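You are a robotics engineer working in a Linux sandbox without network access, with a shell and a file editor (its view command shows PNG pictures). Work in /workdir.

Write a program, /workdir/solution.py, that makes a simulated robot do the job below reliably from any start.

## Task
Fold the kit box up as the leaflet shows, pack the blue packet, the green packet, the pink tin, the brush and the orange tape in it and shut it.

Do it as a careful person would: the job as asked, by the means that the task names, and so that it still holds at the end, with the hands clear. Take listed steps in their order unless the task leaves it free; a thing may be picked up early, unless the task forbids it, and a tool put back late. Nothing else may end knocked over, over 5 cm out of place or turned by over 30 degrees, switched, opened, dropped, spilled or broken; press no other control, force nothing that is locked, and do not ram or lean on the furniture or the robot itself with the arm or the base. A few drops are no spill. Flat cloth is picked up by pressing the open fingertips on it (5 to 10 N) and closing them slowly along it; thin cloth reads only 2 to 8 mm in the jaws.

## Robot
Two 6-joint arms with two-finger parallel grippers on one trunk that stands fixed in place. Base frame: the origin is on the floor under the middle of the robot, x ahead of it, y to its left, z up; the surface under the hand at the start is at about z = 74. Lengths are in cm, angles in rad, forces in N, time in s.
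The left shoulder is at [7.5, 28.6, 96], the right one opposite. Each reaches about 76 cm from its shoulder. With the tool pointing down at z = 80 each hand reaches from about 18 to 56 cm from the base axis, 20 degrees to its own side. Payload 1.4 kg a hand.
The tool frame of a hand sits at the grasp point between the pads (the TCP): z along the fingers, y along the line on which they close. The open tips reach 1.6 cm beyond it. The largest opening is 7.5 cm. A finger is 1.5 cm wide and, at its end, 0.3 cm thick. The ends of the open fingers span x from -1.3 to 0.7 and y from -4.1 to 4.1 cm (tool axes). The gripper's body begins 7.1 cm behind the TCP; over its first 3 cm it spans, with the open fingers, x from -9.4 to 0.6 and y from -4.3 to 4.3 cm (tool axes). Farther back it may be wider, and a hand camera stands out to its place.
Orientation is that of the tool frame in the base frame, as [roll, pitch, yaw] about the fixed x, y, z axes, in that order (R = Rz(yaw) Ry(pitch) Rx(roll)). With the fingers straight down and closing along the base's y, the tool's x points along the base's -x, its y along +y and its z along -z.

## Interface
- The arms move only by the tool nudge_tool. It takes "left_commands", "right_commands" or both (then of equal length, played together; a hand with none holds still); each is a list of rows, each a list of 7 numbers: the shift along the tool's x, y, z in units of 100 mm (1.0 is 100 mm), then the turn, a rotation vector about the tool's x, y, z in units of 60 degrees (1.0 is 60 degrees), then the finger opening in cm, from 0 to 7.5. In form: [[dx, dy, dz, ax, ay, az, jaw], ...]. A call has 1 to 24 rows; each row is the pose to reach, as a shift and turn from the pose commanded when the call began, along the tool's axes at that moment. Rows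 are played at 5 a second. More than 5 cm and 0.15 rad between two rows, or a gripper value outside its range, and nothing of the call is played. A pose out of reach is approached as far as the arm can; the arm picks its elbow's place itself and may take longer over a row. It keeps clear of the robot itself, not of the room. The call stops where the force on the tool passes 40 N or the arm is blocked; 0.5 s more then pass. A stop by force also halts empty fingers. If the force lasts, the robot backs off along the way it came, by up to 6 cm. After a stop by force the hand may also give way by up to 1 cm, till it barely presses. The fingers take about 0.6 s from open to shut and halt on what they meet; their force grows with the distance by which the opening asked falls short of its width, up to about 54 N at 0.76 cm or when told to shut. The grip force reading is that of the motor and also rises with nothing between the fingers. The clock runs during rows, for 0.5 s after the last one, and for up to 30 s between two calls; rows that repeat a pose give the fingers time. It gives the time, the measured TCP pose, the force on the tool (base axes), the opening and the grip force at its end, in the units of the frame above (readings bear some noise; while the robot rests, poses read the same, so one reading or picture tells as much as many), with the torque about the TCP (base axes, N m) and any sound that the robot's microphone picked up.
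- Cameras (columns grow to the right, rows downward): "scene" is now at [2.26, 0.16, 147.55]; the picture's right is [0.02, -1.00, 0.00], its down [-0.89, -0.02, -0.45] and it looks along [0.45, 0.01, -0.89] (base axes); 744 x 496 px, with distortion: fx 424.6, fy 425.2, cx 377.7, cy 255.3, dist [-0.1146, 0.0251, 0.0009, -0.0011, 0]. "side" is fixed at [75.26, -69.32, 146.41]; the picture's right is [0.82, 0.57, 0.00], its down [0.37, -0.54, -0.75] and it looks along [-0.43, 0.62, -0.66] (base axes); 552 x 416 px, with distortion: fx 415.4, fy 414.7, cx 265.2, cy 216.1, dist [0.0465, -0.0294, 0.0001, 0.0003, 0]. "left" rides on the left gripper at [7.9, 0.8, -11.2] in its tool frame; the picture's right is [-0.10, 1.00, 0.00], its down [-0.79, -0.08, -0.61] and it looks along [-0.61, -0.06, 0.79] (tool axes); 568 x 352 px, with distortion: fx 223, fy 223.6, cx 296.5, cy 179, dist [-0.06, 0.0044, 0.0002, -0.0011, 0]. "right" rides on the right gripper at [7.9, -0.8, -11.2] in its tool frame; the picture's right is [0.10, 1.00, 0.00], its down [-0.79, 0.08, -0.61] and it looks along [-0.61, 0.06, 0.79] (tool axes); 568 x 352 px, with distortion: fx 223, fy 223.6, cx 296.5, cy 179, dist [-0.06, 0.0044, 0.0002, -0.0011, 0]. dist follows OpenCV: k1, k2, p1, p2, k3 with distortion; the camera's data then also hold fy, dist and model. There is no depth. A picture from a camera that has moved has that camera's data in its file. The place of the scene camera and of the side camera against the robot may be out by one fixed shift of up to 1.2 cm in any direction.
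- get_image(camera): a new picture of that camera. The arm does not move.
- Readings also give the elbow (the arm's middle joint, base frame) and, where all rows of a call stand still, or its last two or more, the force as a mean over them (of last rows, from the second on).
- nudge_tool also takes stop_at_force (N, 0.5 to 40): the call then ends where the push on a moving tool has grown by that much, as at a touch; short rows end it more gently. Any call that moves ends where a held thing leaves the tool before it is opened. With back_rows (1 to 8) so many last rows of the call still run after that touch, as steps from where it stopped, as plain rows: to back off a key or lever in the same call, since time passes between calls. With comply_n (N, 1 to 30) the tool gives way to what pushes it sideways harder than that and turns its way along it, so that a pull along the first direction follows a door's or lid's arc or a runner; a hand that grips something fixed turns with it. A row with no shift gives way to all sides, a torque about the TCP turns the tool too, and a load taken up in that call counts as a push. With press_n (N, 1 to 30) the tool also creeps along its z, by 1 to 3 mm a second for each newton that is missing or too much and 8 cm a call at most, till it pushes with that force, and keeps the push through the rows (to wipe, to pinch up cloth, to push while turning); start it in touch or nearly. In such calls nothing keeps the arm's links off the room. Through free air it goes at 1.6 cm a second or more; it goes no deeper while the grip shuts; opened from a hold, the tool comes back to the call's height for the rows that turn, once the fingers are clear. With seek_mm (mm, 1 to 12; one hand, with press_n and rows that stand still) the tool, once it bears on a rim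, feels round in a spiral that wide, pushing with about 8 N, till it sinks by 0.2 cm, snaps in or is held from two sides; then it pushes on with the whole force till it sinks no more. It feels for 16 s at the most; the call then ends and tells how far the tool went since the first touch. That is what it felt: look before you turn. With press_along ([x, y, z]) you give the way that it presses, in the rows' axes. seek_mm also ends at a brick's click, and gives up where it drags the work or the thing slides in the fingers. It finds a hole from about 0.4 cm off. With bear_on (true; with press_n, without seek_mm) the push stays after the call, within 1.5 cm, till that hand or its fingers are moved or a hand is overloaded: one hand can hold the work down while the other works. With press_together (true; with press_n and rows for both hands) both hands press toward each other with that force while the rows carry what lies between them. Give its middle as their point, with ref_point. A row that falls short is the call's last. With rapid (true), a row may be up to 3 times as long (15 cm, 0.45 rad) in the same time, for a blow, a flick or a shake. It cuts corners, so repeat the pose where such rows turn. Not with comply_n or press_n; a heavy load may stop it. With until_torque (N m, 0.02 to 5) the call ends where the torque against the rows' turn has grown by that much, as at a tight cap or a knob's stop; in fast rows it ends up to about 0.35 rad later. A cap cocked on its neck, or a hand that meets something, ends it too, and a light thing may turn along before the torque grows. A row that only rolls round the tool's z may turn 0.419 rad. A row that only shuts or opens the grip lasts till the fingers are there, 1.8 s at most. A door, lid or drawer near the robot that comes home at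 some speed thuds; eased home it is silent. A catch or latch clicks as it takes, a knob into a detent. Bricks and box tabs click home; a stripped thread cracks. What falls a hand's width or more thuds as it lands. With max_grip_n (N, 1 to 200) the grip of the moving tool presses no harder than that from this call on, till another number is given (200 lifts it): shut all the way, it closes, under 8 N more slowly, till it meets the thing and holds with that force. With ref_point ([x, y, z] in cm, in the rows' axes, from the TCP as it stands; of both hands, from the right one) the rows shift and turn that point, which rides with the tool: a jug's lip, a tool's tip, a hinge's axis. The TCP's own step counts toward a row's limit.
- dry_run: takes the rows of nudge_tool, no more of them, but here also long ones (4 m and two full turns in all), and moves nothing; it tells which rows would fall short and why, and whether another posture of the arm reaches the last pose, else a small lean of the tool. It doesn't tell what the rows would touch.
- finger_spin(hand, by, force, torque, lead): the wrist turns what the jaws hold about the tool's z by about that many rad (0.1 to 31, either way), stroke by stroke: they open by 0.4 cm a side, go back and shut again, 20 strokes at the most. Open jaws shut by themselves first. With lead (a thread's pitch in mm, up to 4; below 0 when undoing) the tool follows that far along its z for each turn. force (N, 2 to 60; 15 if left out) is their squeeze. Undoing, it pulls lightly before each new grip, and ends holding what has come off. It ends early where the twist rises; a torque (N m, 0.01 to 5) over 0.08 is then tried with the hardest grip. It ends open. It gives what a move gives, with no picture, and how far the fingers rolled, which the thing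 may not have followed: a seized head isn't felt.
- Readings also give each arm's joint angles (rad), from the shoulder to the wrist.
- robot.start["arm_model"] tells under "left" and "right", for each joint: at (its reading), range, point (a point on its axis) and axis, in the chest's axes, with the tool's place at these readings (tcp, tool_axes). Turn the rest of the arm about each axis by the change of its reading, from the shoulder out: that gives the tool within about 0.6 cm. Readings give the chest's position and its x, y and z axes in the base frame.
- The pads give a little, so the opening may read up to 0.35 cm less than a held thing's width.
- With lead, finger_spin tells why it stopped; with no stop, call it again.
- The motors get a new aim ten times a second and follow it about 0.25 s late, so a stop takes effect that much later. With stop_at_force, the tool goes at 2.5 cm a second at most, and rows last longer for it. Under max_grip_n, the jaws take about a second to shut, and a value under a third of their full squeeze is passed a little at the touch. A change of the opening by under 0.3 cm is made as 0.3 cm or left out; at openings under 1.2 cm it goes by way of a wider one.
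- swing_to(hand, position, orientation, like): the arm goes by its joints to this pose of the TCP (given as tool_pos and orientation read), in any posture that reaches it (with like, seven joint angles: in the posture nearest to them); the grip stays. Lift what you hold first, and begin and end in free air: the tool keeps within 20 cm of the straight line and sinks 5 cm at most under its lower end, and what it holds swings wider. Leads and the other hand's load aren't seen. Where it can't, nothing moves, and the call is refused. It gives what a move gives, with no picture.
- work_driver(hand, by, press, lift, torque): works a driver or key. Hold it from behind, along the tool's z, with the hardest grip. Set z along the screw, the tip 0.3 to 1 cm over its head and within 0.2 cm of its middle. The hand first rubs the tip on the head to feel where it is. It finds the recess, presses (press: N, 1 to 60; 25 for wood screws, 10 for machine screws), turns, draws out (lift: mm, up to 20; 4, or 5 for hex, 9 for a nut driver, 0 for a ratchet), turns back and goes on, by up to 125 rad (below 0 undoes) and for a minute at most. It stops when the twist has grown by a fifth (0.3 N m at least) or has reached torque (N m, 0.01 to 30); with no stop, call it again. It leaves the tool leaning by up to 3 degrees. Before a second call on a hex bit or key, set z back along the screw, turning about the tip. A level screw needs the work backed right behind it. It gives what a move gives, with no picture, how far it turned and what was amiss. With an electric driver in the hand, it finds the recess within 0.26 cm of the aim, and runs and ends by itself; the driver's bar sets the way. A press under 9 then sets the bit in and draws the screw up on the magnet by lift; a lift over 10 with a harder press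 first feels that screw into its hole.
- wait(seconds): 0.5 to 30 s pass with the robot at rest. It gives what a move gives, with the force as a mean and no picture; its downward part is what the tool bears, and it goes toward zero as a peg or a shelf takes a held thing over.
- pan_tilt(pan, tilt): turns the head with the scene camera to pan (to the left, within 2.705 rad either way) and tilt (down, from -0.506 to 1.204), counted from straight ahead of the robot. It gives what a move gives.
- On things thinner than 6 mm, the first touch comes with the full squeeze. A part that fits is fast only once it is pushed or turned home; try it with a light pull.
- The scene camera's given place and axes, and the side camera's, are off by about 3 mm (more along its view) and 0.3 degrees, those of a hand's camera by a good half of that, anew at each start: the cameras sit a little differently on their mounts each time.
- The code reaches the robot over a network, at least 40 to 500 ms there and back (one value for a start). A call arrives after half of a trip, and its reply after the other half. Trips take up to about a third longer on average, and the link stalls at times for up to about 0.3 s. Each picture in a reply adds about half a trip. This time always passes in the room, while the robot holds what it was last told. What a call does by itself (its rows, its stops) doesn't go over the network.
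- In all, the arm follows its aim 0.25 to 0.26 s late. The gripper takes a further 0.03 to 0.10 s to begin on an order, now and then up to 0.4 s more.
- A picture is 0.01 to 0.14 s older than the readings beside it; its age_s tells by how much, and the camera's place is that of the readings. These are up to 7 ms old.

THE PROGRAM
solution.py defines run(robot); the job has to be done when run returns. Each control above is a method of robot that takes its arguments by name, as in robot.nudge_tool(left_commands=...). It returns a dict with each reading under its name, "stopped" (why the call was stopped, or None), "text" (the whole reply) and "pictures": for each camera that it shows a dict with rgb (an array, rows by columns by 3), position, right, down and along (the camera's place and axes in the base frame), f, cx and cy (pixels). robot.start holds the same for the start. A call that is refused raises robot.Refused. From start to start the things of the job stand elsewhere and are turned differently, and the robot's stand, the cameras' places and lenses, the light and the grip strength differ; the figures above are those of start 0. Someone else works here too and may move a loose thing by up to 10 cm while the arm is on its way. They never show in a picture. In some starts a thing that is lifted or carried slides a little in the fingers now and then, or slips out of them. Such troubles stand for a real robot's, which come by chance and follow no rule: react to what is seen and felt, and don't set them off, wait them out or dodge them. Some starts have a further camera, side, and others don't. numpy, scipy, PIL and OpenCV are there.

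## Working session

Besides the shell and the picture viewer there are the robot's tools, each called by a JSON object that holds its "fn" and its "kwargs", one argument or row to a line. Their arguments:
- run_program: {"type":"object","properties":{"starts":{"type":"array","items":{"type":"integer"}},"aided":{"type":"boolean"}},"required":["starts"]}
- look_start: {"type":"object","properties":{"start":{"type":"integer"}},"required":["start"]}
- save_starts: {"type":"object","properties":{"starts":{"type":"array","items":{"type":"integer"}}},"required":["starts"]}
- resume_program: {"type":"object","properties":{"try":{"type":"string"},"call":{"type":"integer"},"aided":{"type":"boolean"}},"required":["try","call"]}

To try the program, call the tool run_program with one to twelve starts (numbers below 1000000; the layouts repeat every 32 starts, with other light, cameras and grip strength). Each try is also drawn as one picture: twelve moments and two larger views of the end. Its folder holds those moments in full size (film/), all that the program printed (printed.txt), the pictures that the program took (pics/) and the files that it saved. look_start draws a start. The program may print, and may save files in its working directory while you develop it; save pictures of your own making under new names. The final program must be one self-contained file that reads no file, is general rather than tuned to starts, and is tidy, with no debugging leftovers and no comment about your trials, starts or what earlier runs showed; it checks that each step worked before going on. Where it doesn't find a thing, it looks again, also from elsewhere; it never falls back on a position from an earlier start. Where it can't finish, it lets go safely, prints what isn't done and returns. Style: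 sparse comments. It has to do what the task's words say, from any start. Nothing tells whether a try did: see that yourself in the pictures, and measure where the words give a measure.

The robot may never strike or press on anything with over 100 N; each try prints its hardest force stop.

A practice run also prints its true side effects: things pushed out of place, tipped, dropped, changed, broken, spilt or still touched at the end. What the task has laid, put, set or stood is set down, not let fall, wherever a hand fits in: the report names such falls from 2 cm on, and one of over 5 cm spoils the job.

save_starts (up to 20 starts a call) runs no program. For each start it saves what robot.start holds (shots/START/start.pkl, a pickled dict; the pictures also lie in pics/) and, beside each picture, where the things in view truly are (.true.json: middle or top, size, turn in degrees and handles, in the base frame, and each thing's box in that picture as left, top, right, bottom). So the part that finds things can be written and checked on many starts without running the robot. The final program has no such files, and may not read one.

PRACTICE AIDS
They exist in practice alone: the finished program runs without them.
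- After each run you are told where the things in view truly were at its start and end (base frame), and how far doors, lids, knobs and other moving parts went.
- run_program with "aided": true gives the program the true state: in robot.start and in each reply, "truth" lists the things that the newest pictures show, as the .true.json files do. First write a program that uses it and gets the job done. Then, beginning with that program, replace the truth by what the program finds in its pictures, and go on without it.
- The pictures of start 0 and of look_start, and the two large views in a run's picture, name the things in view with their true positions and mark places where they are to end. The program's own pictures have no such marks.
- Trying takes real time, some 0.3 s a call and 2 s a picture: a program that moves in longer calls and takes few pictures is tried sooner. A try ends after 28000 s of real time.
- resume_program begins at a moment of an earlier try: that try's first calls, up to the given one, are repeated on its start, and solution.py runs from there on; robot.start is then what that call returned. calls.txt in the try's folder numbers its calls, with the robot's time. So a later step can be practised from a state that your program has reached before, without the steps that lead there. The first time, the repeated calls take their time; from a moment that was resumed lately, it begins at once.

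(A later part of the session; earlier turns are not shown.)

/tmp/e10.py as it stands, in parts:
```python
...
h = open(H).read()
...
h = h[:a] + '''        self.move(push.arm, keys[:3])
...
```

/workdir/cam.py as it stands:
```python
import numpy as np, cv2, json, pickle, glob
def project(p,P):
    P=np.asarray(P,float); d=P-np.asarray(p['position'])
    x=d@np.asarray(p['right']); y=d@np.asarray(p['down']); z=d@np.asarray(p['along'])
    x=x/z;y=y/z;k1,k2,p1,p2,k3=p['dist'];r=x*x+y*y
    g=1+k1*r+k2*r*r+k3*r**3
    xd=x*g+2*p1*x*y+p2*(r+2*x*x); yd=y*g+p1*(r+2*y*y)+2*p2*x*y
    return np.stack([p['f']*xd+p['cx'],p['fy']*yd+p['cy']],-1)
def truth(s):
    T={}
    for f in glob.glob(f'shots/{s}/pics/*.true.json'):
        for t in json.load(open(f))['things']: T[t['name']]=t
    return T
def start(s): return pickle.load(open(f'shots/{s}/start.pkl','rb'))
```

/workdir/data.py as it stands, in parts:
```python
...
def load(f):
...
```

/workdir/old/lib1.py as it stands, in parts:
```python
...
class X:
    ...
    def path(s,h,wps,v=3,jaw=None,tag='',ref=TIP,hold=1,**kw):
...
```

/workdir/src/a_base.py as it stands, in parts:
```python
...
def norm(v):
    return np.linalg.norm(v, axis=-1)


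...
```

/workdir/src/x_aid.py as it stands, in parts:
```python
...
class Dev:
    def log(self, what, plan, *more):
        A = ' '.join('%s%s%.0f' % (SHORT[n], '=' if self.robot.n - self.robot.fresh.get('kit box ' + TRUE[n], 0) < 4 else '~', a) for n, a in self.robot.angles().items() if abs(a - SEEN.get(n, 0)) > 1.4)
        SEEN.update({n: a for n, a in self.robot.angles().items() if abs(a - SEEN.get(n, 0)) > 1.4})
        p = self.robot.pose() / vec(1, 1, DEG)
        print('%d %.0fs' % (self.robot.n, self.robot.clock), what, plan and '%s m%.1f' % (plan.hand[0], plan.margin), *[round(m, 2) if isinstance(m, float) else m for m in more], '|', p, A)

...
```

View /workdir/v/p.png

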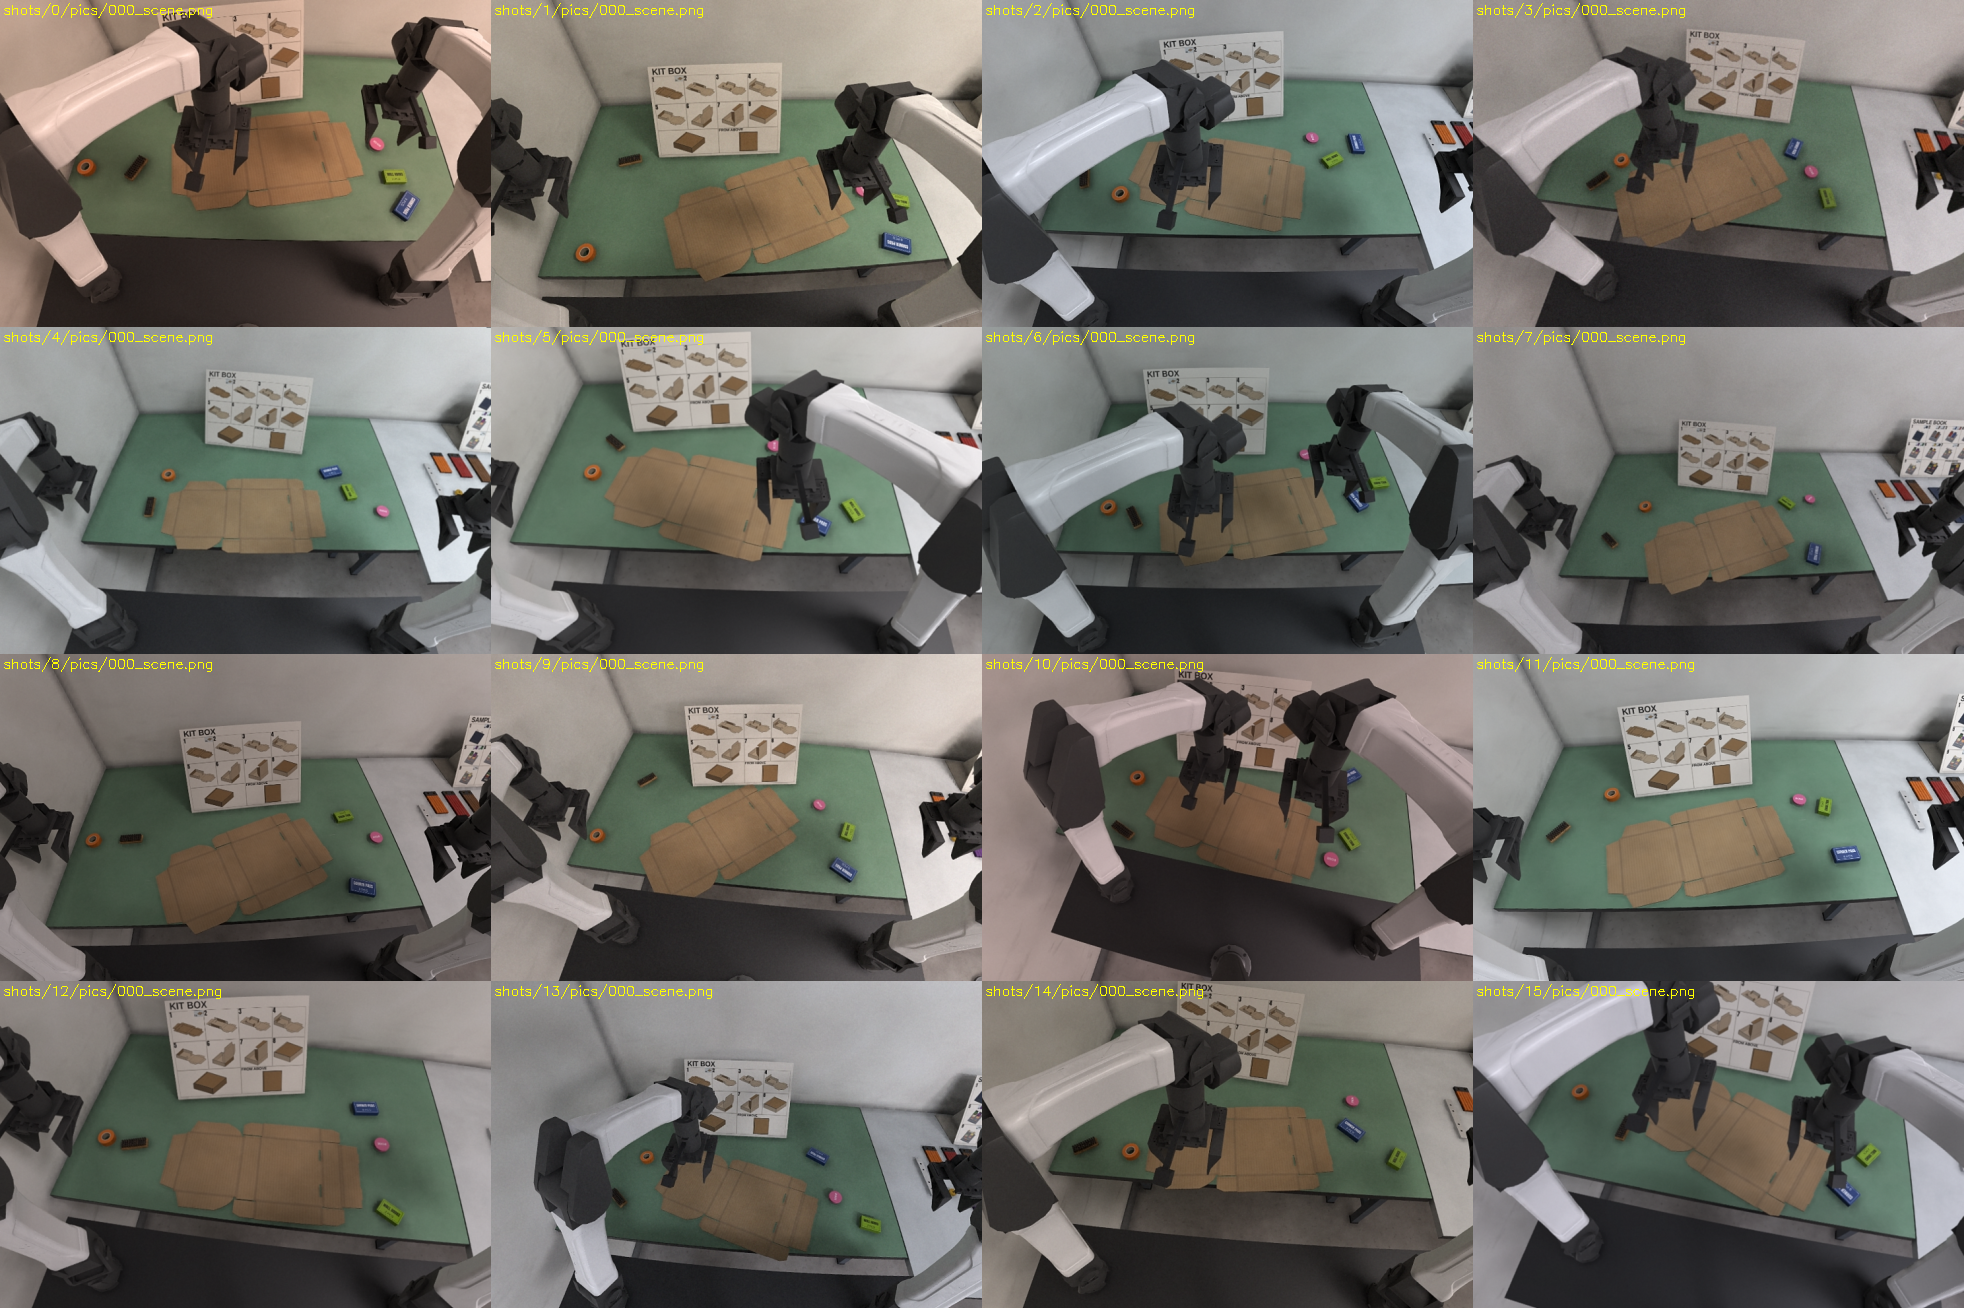

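```bash
cd /workdir; ls runs/051_start27/pics | grep png | head -12 | tr '\n' ' '; echo; ls runs/051_start27/look* | head -5; python3 - <<'EOF'
import pickle,glob,json
for f in sorted(glob.glob('runs/051_start27/look*.pkl'))[:4]:
    D=pickle.load(open(f,'rb')); print({c:(p['n'],p['position']) for c,p in D['pics'].items()})
for f in sorted(glob.glob('runs/051_start27/pics/*.json'))[:12]: print(f,json.load(open(f)).get('position'))
EOF
ls runs/034_start27/pics | grep png | head -22 | tr '\n' ' '; ls runs/034_start27/ | head -22 | tr '\n' ' '
```

```text
485_scene.png 486_left.png 489_scene.png 490_right.png 501_scene.png 504_scene.png 505_left.png 508_scene.png 509_right.png 520_scene.png 524_scene.png 525_left.png 
runs/051_start27/look0433.pkl
runs/051_start27/look0437.pkl
runs/051_start27/look0448.pkl
runs/051_start27/look0452.pkl
runs/051_start27/look0456.pkl
{'scene': (432, array([  2.4 ,   0.18, 147.68])), 'left': (433, array([25.66,  8.11, 94.44]))}
{'scene': (436, array([  2.37,   0.17, 147.68])), 'right': (437, array([ 33.39, -36.92,  87.55]))}
{'scene': (448, array([  2.4 ,   0.18, 147.68]))}
{'scene': (451, array([  2.4 ,   0.18, 147.68])), 'left': (452, array([25.3 ,  8.41, 94.4 ]))}
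runs/051_start27/pics/485_scene.json [2.4, 0.18, 147.68]
runs/051_start27/pics/486_left.json [25.66, 8.11, 94.44]
runs/051_start27/pics/489_scene.json [2.37, 0.17, 147.68]
runs/051_start27/pics/490_right.json [33.39, -36.92, 87.55]
runs/051_start27/pics/501_scene.json [2.4, 0.18, 147.68]
runs/051_start27/pics/504_scene.json [2.4, 0.18, 147.68]
runs/051_start27/pics/505_left.json [25.3, 8.41, 94.4]
runs/051_start27/pics/508_scene.json [2.37, 0.17, 147.68]
runs/051_start27/pics/509_right.json [33.75, -34.26, 85.84]
runs/051_start27/pics/520_scene.json [2.4, 0.18, 147.68]
runs/051_start27/pics/524_scene.json [2.4, 0.18, 147.68]
runs/051_start27/pics/525_left.json [38.93, 16.16, 93.56]
000_left.png 000_right.png 000_scene.png 000_side.png 004_left.png 006_left.png 010_left.png 012_left.png 015_left.png 017_left.png 021_right.png 024_right.png 026_right.png 029_right.png 032_right.png 034_right.png 040_scene.png 041_left.png 045_scene.png 046_left.png 051_scene.png 052_right.png cal0003.pkl cal0005.pkl cal0008.pkl cal0010.pkl cal0012.pkl cal0014.pkl cal0017.pkl cal0019.pkl cal0021.pkl cal0023.pkl cal0025.pkl cal0027.pkl calls.txt film film.png look0032.pkl look0036.pkl look0040.pkl look0049.pkl look0052.pkl look0061.pkl look0064.pkl 
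```

```bash
cd /workdir; cat > data.py <<'EOF'
import pickle, glob, json, os, numpy as np, cv2
def looks(run):
    """All recorded looks of a run, with their pictures' files."""
    run = glob.glob(f'/workdir/runs/{run}*')[0]
    I = [(f, json.load(open(f))) for f in sorted(glob.glob(run + '/pics/*.json'), key=lambda f: int(os.path.basename(f).split('_')[0])) if 'true' not in f and '/000_' not in f]
    out, k = [], 0
    for f in sorted(glob.glob(run + '/look*.pkl') + glob.glob(run + '/cal*.pkl'), key=lambda f: f[-8:]):
        D = pickle.load(open(f, 'rb')); D['file'] = f
        for c, p in sorted(D['pics'].items(), key=lambda a: a[1]['n']):
            j = k
            while j < len(I) and not (I[j][0].endswith(c + '.json') and np.allclose(I[j][1]['position'], p['position'], atol=.011)): j += 1
            if j < len(I): p['file'] = I[j][0][:-4] + 'png'; k = j + 1
            else: del D['pics'][c]
        out.append(D)
    return out
def rgb(p): return cv2.imread(p['file'])[..., ::-1].copy()
EOF
python3 - <<'EOF'
import sys; sys.path.insert(0,'/workdir')
from data import *
A,B=looks('034')[12:],looks('051'); ims=[]
for D in [A[i] for i in (3,12,40)]+[B[i] for i in (7,12,50)]:
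    P=D['pics']; h=[c for c in P if c!='scene' and c!='side']
    a=cv2.resize(rgb(P['scene'])[150:385,200:560],None,fx=1.5,fy=1.5,interpolation=cv2.INTER_CUBIC)[:352]
    ims.append(np.hstack([a,rgb(P[h[0]]) if h else np.zeros((352,568,3),'uint8')]))
cv2.imwrite('/workdir/v/p.png',np.vstack([np.hstack(ims[i:i+2]) for i in (0,2,4)])[...,::-1])
from cam import *
import os; os.chdir('/workdir')
print({round(truth(s)['kit box']['centre'][2],1) for s in range(32) if 'kit box' in truth(s)})
T=truth(4)
for n in ('blue packet','green packet','pink tin','brush','orange tape'): print({k:v for k,v in T[n].items()})
print(sorted({n for s in range(32) for n in truth(s) if 'kit box' not in n}))
print([ (start(s)['pictures']['scene']['f'], start(s)['pictures']['left']['f']) for s in range(8)])
print({tuple(truth(s)[n]['size']) for s in range(32) for n in ('blue packet','green packet','pink tin','brush','orange tape') if n in truth(s)})
EOF
```

```text
{74.1}
{'name': 'blue packet', 'centre': [66.5, -30.0, 74.9], 'size': [8.0, 4.5, 1.8], 'yaw': -73.0, 'tilt': 0, 'foot_top_z': [74.0, 75.8], 'box': [-12, 247, 18, 271]}
{'name': 'green packet', 'centre': [56.8, -35.4, 74.9], 'size': [6.5, 4.0, 1.8], 'yaw': 11.0, 'tilt': 0, 'foot_top_z': [74.0, 75.8]}
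{'name': 'pink tin', 'centre': [48.4, -46.1, 74.8], 'size': [4.6, 4.6, 1.7], 'yaw': 81.0, 'tilt': 0, 'foot_top_z': [74.0, 75.7]}
{'name': 'brush', 'centre': [48.3, 37.9, 74.9], 'size': [8.0, 3.0, 1.9], 'yaw': 5.0, 'tilt': 0, 'foot_top_z': [74.0, 75.9], 'box': [213, 149, 245, 187]}
{'name': 'orange tape', 'centre': [63.0, 34.1, 74.9], 'size': [5.0, 5.0, 1.8], 'yaw': -2.0, 'tilt': 0, 'foot_top_z': [74.0, 75.8]}
['blue packet', 'brush', 'clamp bar', 'green packet', 'orange tape', 'pink tin', 'purple swatch']
[(424.6, 223.0), (419.0, 223.0), (406.8, 223.0), (379.9, 223.0), (372.5, 223.0), (431.3, 223.0), (389.5, 223.0), (336.7, 223.0)]
{(5.0, 5.0, 1.8), (4.6, 4.6, 1.7), (6.5, 4.0, 1.8), (8.0, 4.5, 1.8), (8.0, 3.0, 1.9)}
```

View /workdir/v/p.png

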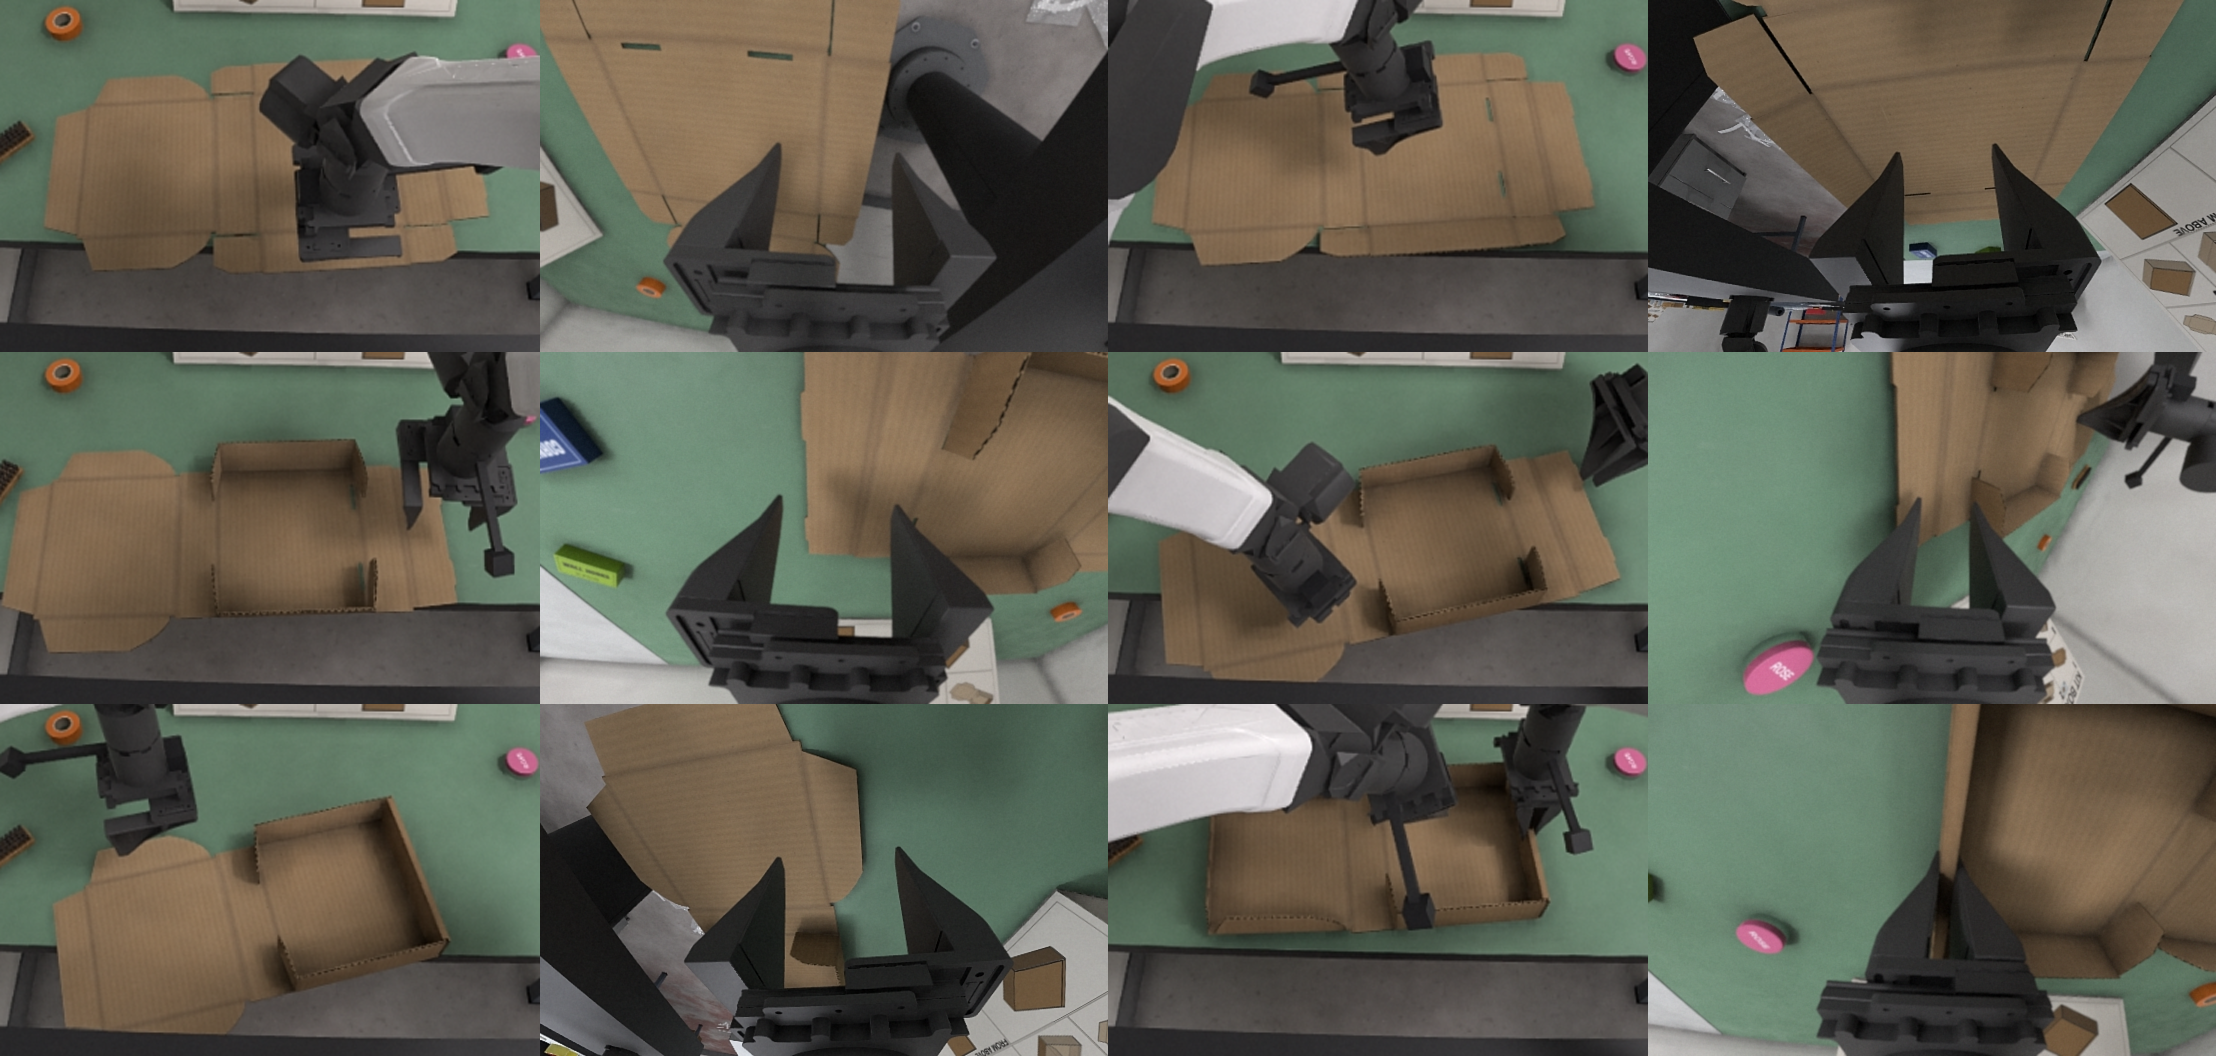

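```bash
cd /workdir; cat > /tmp/col.py <<'EOF'
import sys; sys.path.insert(0,'/workdir')
from cam import *
np.set_printoptions(precision=2,suppress=True,linewidth=200)
def lc(px): L=np.log(px.astype(float)+4); return np.stack([L[...,0]-L[...,1],L[...,2]-L[...,1],L[...,1]],-1)
rows={}
for s in range(32):
    S,T=start(s),truth(s)
    for c in ('scene','left','right'):
        p=S['pictures'][c]; im=cv2.GaussianBlur(p['rgb'],(0,0),1); C=lc(im)
        g=(C[...,0]<-.1)&(C[...,1]<-.05)&(C[...,2]>3.5)
        if g.mean()<.03: continue
        t=np.median(C[g],0); rows.setdefault('table '+c,[]).append(t)
        D=C-t
        card=(D[...,0]>.42)&(D[...,1]<-.1)&(D[...,2]>-.7)
        if card.mean()>.02: rows.setdefault('card '+c,[]).append(np.median(D[card],0))
        w=(D[...,2]>.15)&(D[...,1]>0)
        if w.mean()>.02: rows.setdefault('white '+c,[]).append(np.median(D[w],0))
        if c!='scene': rows.setdefault('grip '+c,[]).append(np.median(D[290:320,220:360].reshape(-1,3),0))
        else:
            for n in ('blue packet','green packet','pink tin','brush','orange tape'):
                if n in T:
                    u,v=project(p,np.array(T[n]['centre'])+[0,0,.9]).round().astype(int)
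                    if 8<u<735 and 8<v<488:
                        q=D[v-7:v+8,u-7:u+8].reshape(-1,3); k=np.linalg.norm(q[:,:2]-[.33,.2],axis=1); q=q[k>=np.percentile(k,60)]
                        if k.max()>.25: rows.setdefault(n,[]).append(np.median(q,0))
for k,v in rows.items():
    v=np.array(v); print('%-14s'%k,len(v),'med',np.median(v,0),'p5',np.percentile(v,4,0),'p95',np.percentile(v,96,0))
EOF
python3 /tmp/col.py; python3 - <<'EOF'
import sys; sys.path.insert(0,'/workdir')
from cam import *
ims=[]
for s in (1,4,7,8,9,11,12,27):
    S,T=start(s),truth(s); p=S['pictures']['scene']; row=[]
    for n in ('blue packet','green packet','pink tin','brush','orange tape'):
        u,v=project(p,np.array(T[n]['centre'])).round().astype(int); row.append(cv2.resize(cv2.getRectSubPix(p['rgb'],(56,56),(float(u),float(v))),None,fx=3.5,fy=3.5,interpolation=cv2.INTER_CUBIC))
    ims.append(np.vstack(row))
cv2.imwrite('/workdir/v/p.png',np.hstack(ims)[...,::-1])
EOF
```

```text
table left     32 med [-0.22 -0.16  4.62] p5 [-0.3  -0.22  4.4 ] p95 [-0.18 -0.1   4.81]
white left     32 med [0.24 0.14 0.35] p5 [0.22 0.14 0.3 ] p95 [0.25 0.15 0.39]
grip left      32 med [ 0.24  0.18 -0.87] p5 [ 0.23  0.16 -1.06] p95 [ 0.25  0.19 -0.75]
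table right    32 med [-0.22 -0.17  4.7 ] p5 [-0.25 -0.23  4.51] p95 [-0.17 -0.12  4.89]
white right    32 med [0.22 0.17 0.5 ] p5 [0.22 0.15 0.34] p95 [0.23 0.19 0.65]
grip right     32 med [ 0.25  0.19 -0.88] p5 [ 0.24  0.17 -1.06] p95 [ 0.25  0.2  -0.73]
table scene    31 med [-0.23 -0.16  4.62] p5 [-0.28 -0.23  4.5 ] p95 [-0.17 -0.11  4.8 ]
white scene    31 med [0.24 0.15 0.41] p5 [0.23 0.15 0.35] p95 [0.25 0.16 0.52]
blue packet    31 med [ 0.03  0.56 -0.33] p5 [-0.05  0.52 -0.47] p95 [ 0.07  0.64 -0.12]
green packet   31 med [ 0.01 -0.8   0.2 ] p5 [-0.02 -0.97 -0.84] p95 [0.22 0.16 0.4 ]
pink tin       28 med [ 0.84  0.47 -0.1 ] p5 [ 0.78  0.43 -0.25] p95 [0.88 0.48 0.02]
brush          31 med [ 0.3  -0.04 -0.59] p5 [ 0.02 -0.21 -0.99] p95 [ 0.46  0.02 -0.18]
orange tape    31 med [ 0.79 -0.51 -0.24] p5 [ 0.69 -0.66 -0.54] p95 [ 0.84 -0.34 -0.11]
card right     8 med [ 0.43 -0.11 -0.3 ] p5 [ 0.43 -0.12 -0.36] p95 [ 0.43 -0.11 -0.2 ]
card left      5 med [ 0.43 -0.12 -0.15] p5 [ 0.42 -0.12 -0.21] p95 [ 0.43 -0.11 -0.08]
```

View /workdir/v/p.png

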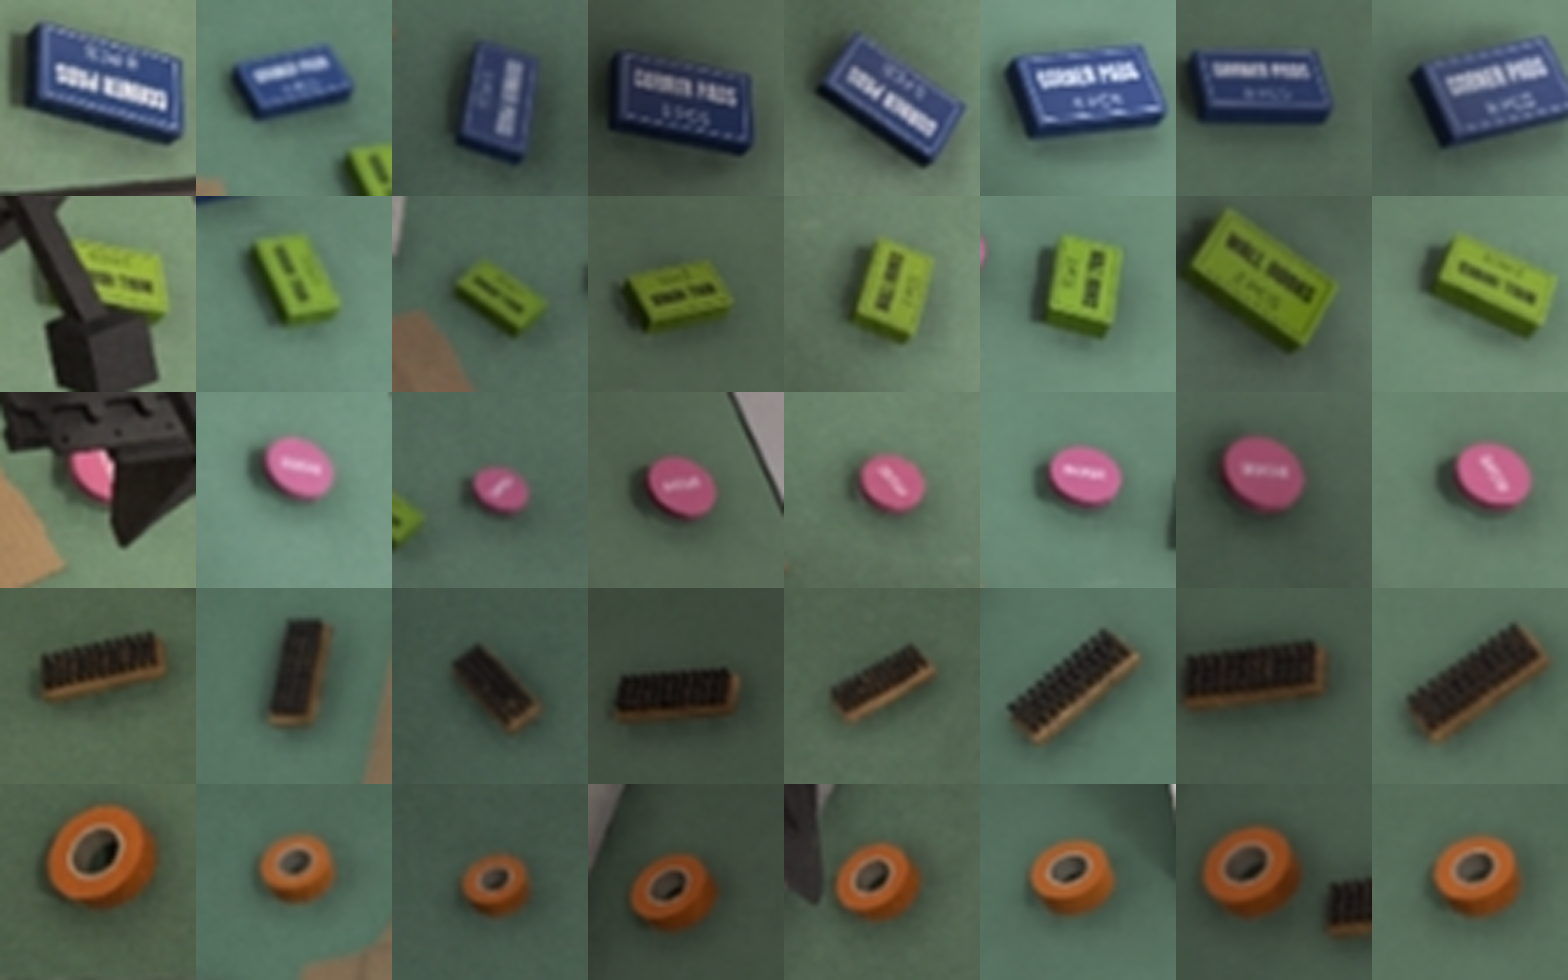

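```bash
cd /workdir; cat > /tmp/top.py <<'EOF'
import sys; sys.path.insert(0,'/workdir')
from cam import *
ims=[]
for s in (1,4,7,8,9,11):
    p=start(s)['pictures']['scene']
    X,Y=np.meshgrid(np.arange(125,5,-.25),np.arange(80,-80,-.25),indexing='ij')
    m=project(p,np.stack([X,Y,0*X+74],-1)).astype('f')
    im=cv2.remap(p['rgb'],m[...,0],m[...,1],1)
    for x in range(10,125,10): cv2.line(im,(0,(125-x)*4),(12,(125-x)*4),(255,255,0)); cv2.putText(im,str(x),(14,(125-x)*4+4),0,.35,(255,255,0))
    for y in range(-70,80,10): cv2.line(im,((80-y)*4,468),((80-y)*4,480),(255,255,0)); cv2.putText(im,str(y),((80-y)*4-8,465),0,.35,(255,255,0))
    ims.append(im)
cv2.imwrite('/workdir/v/p.png',np.vstack([np.hstack(ims[:3]),np.hstack(ims[3:])])[...,::-1])
EOF
python3 /tmp/top.py
```

```text
(no output)
```

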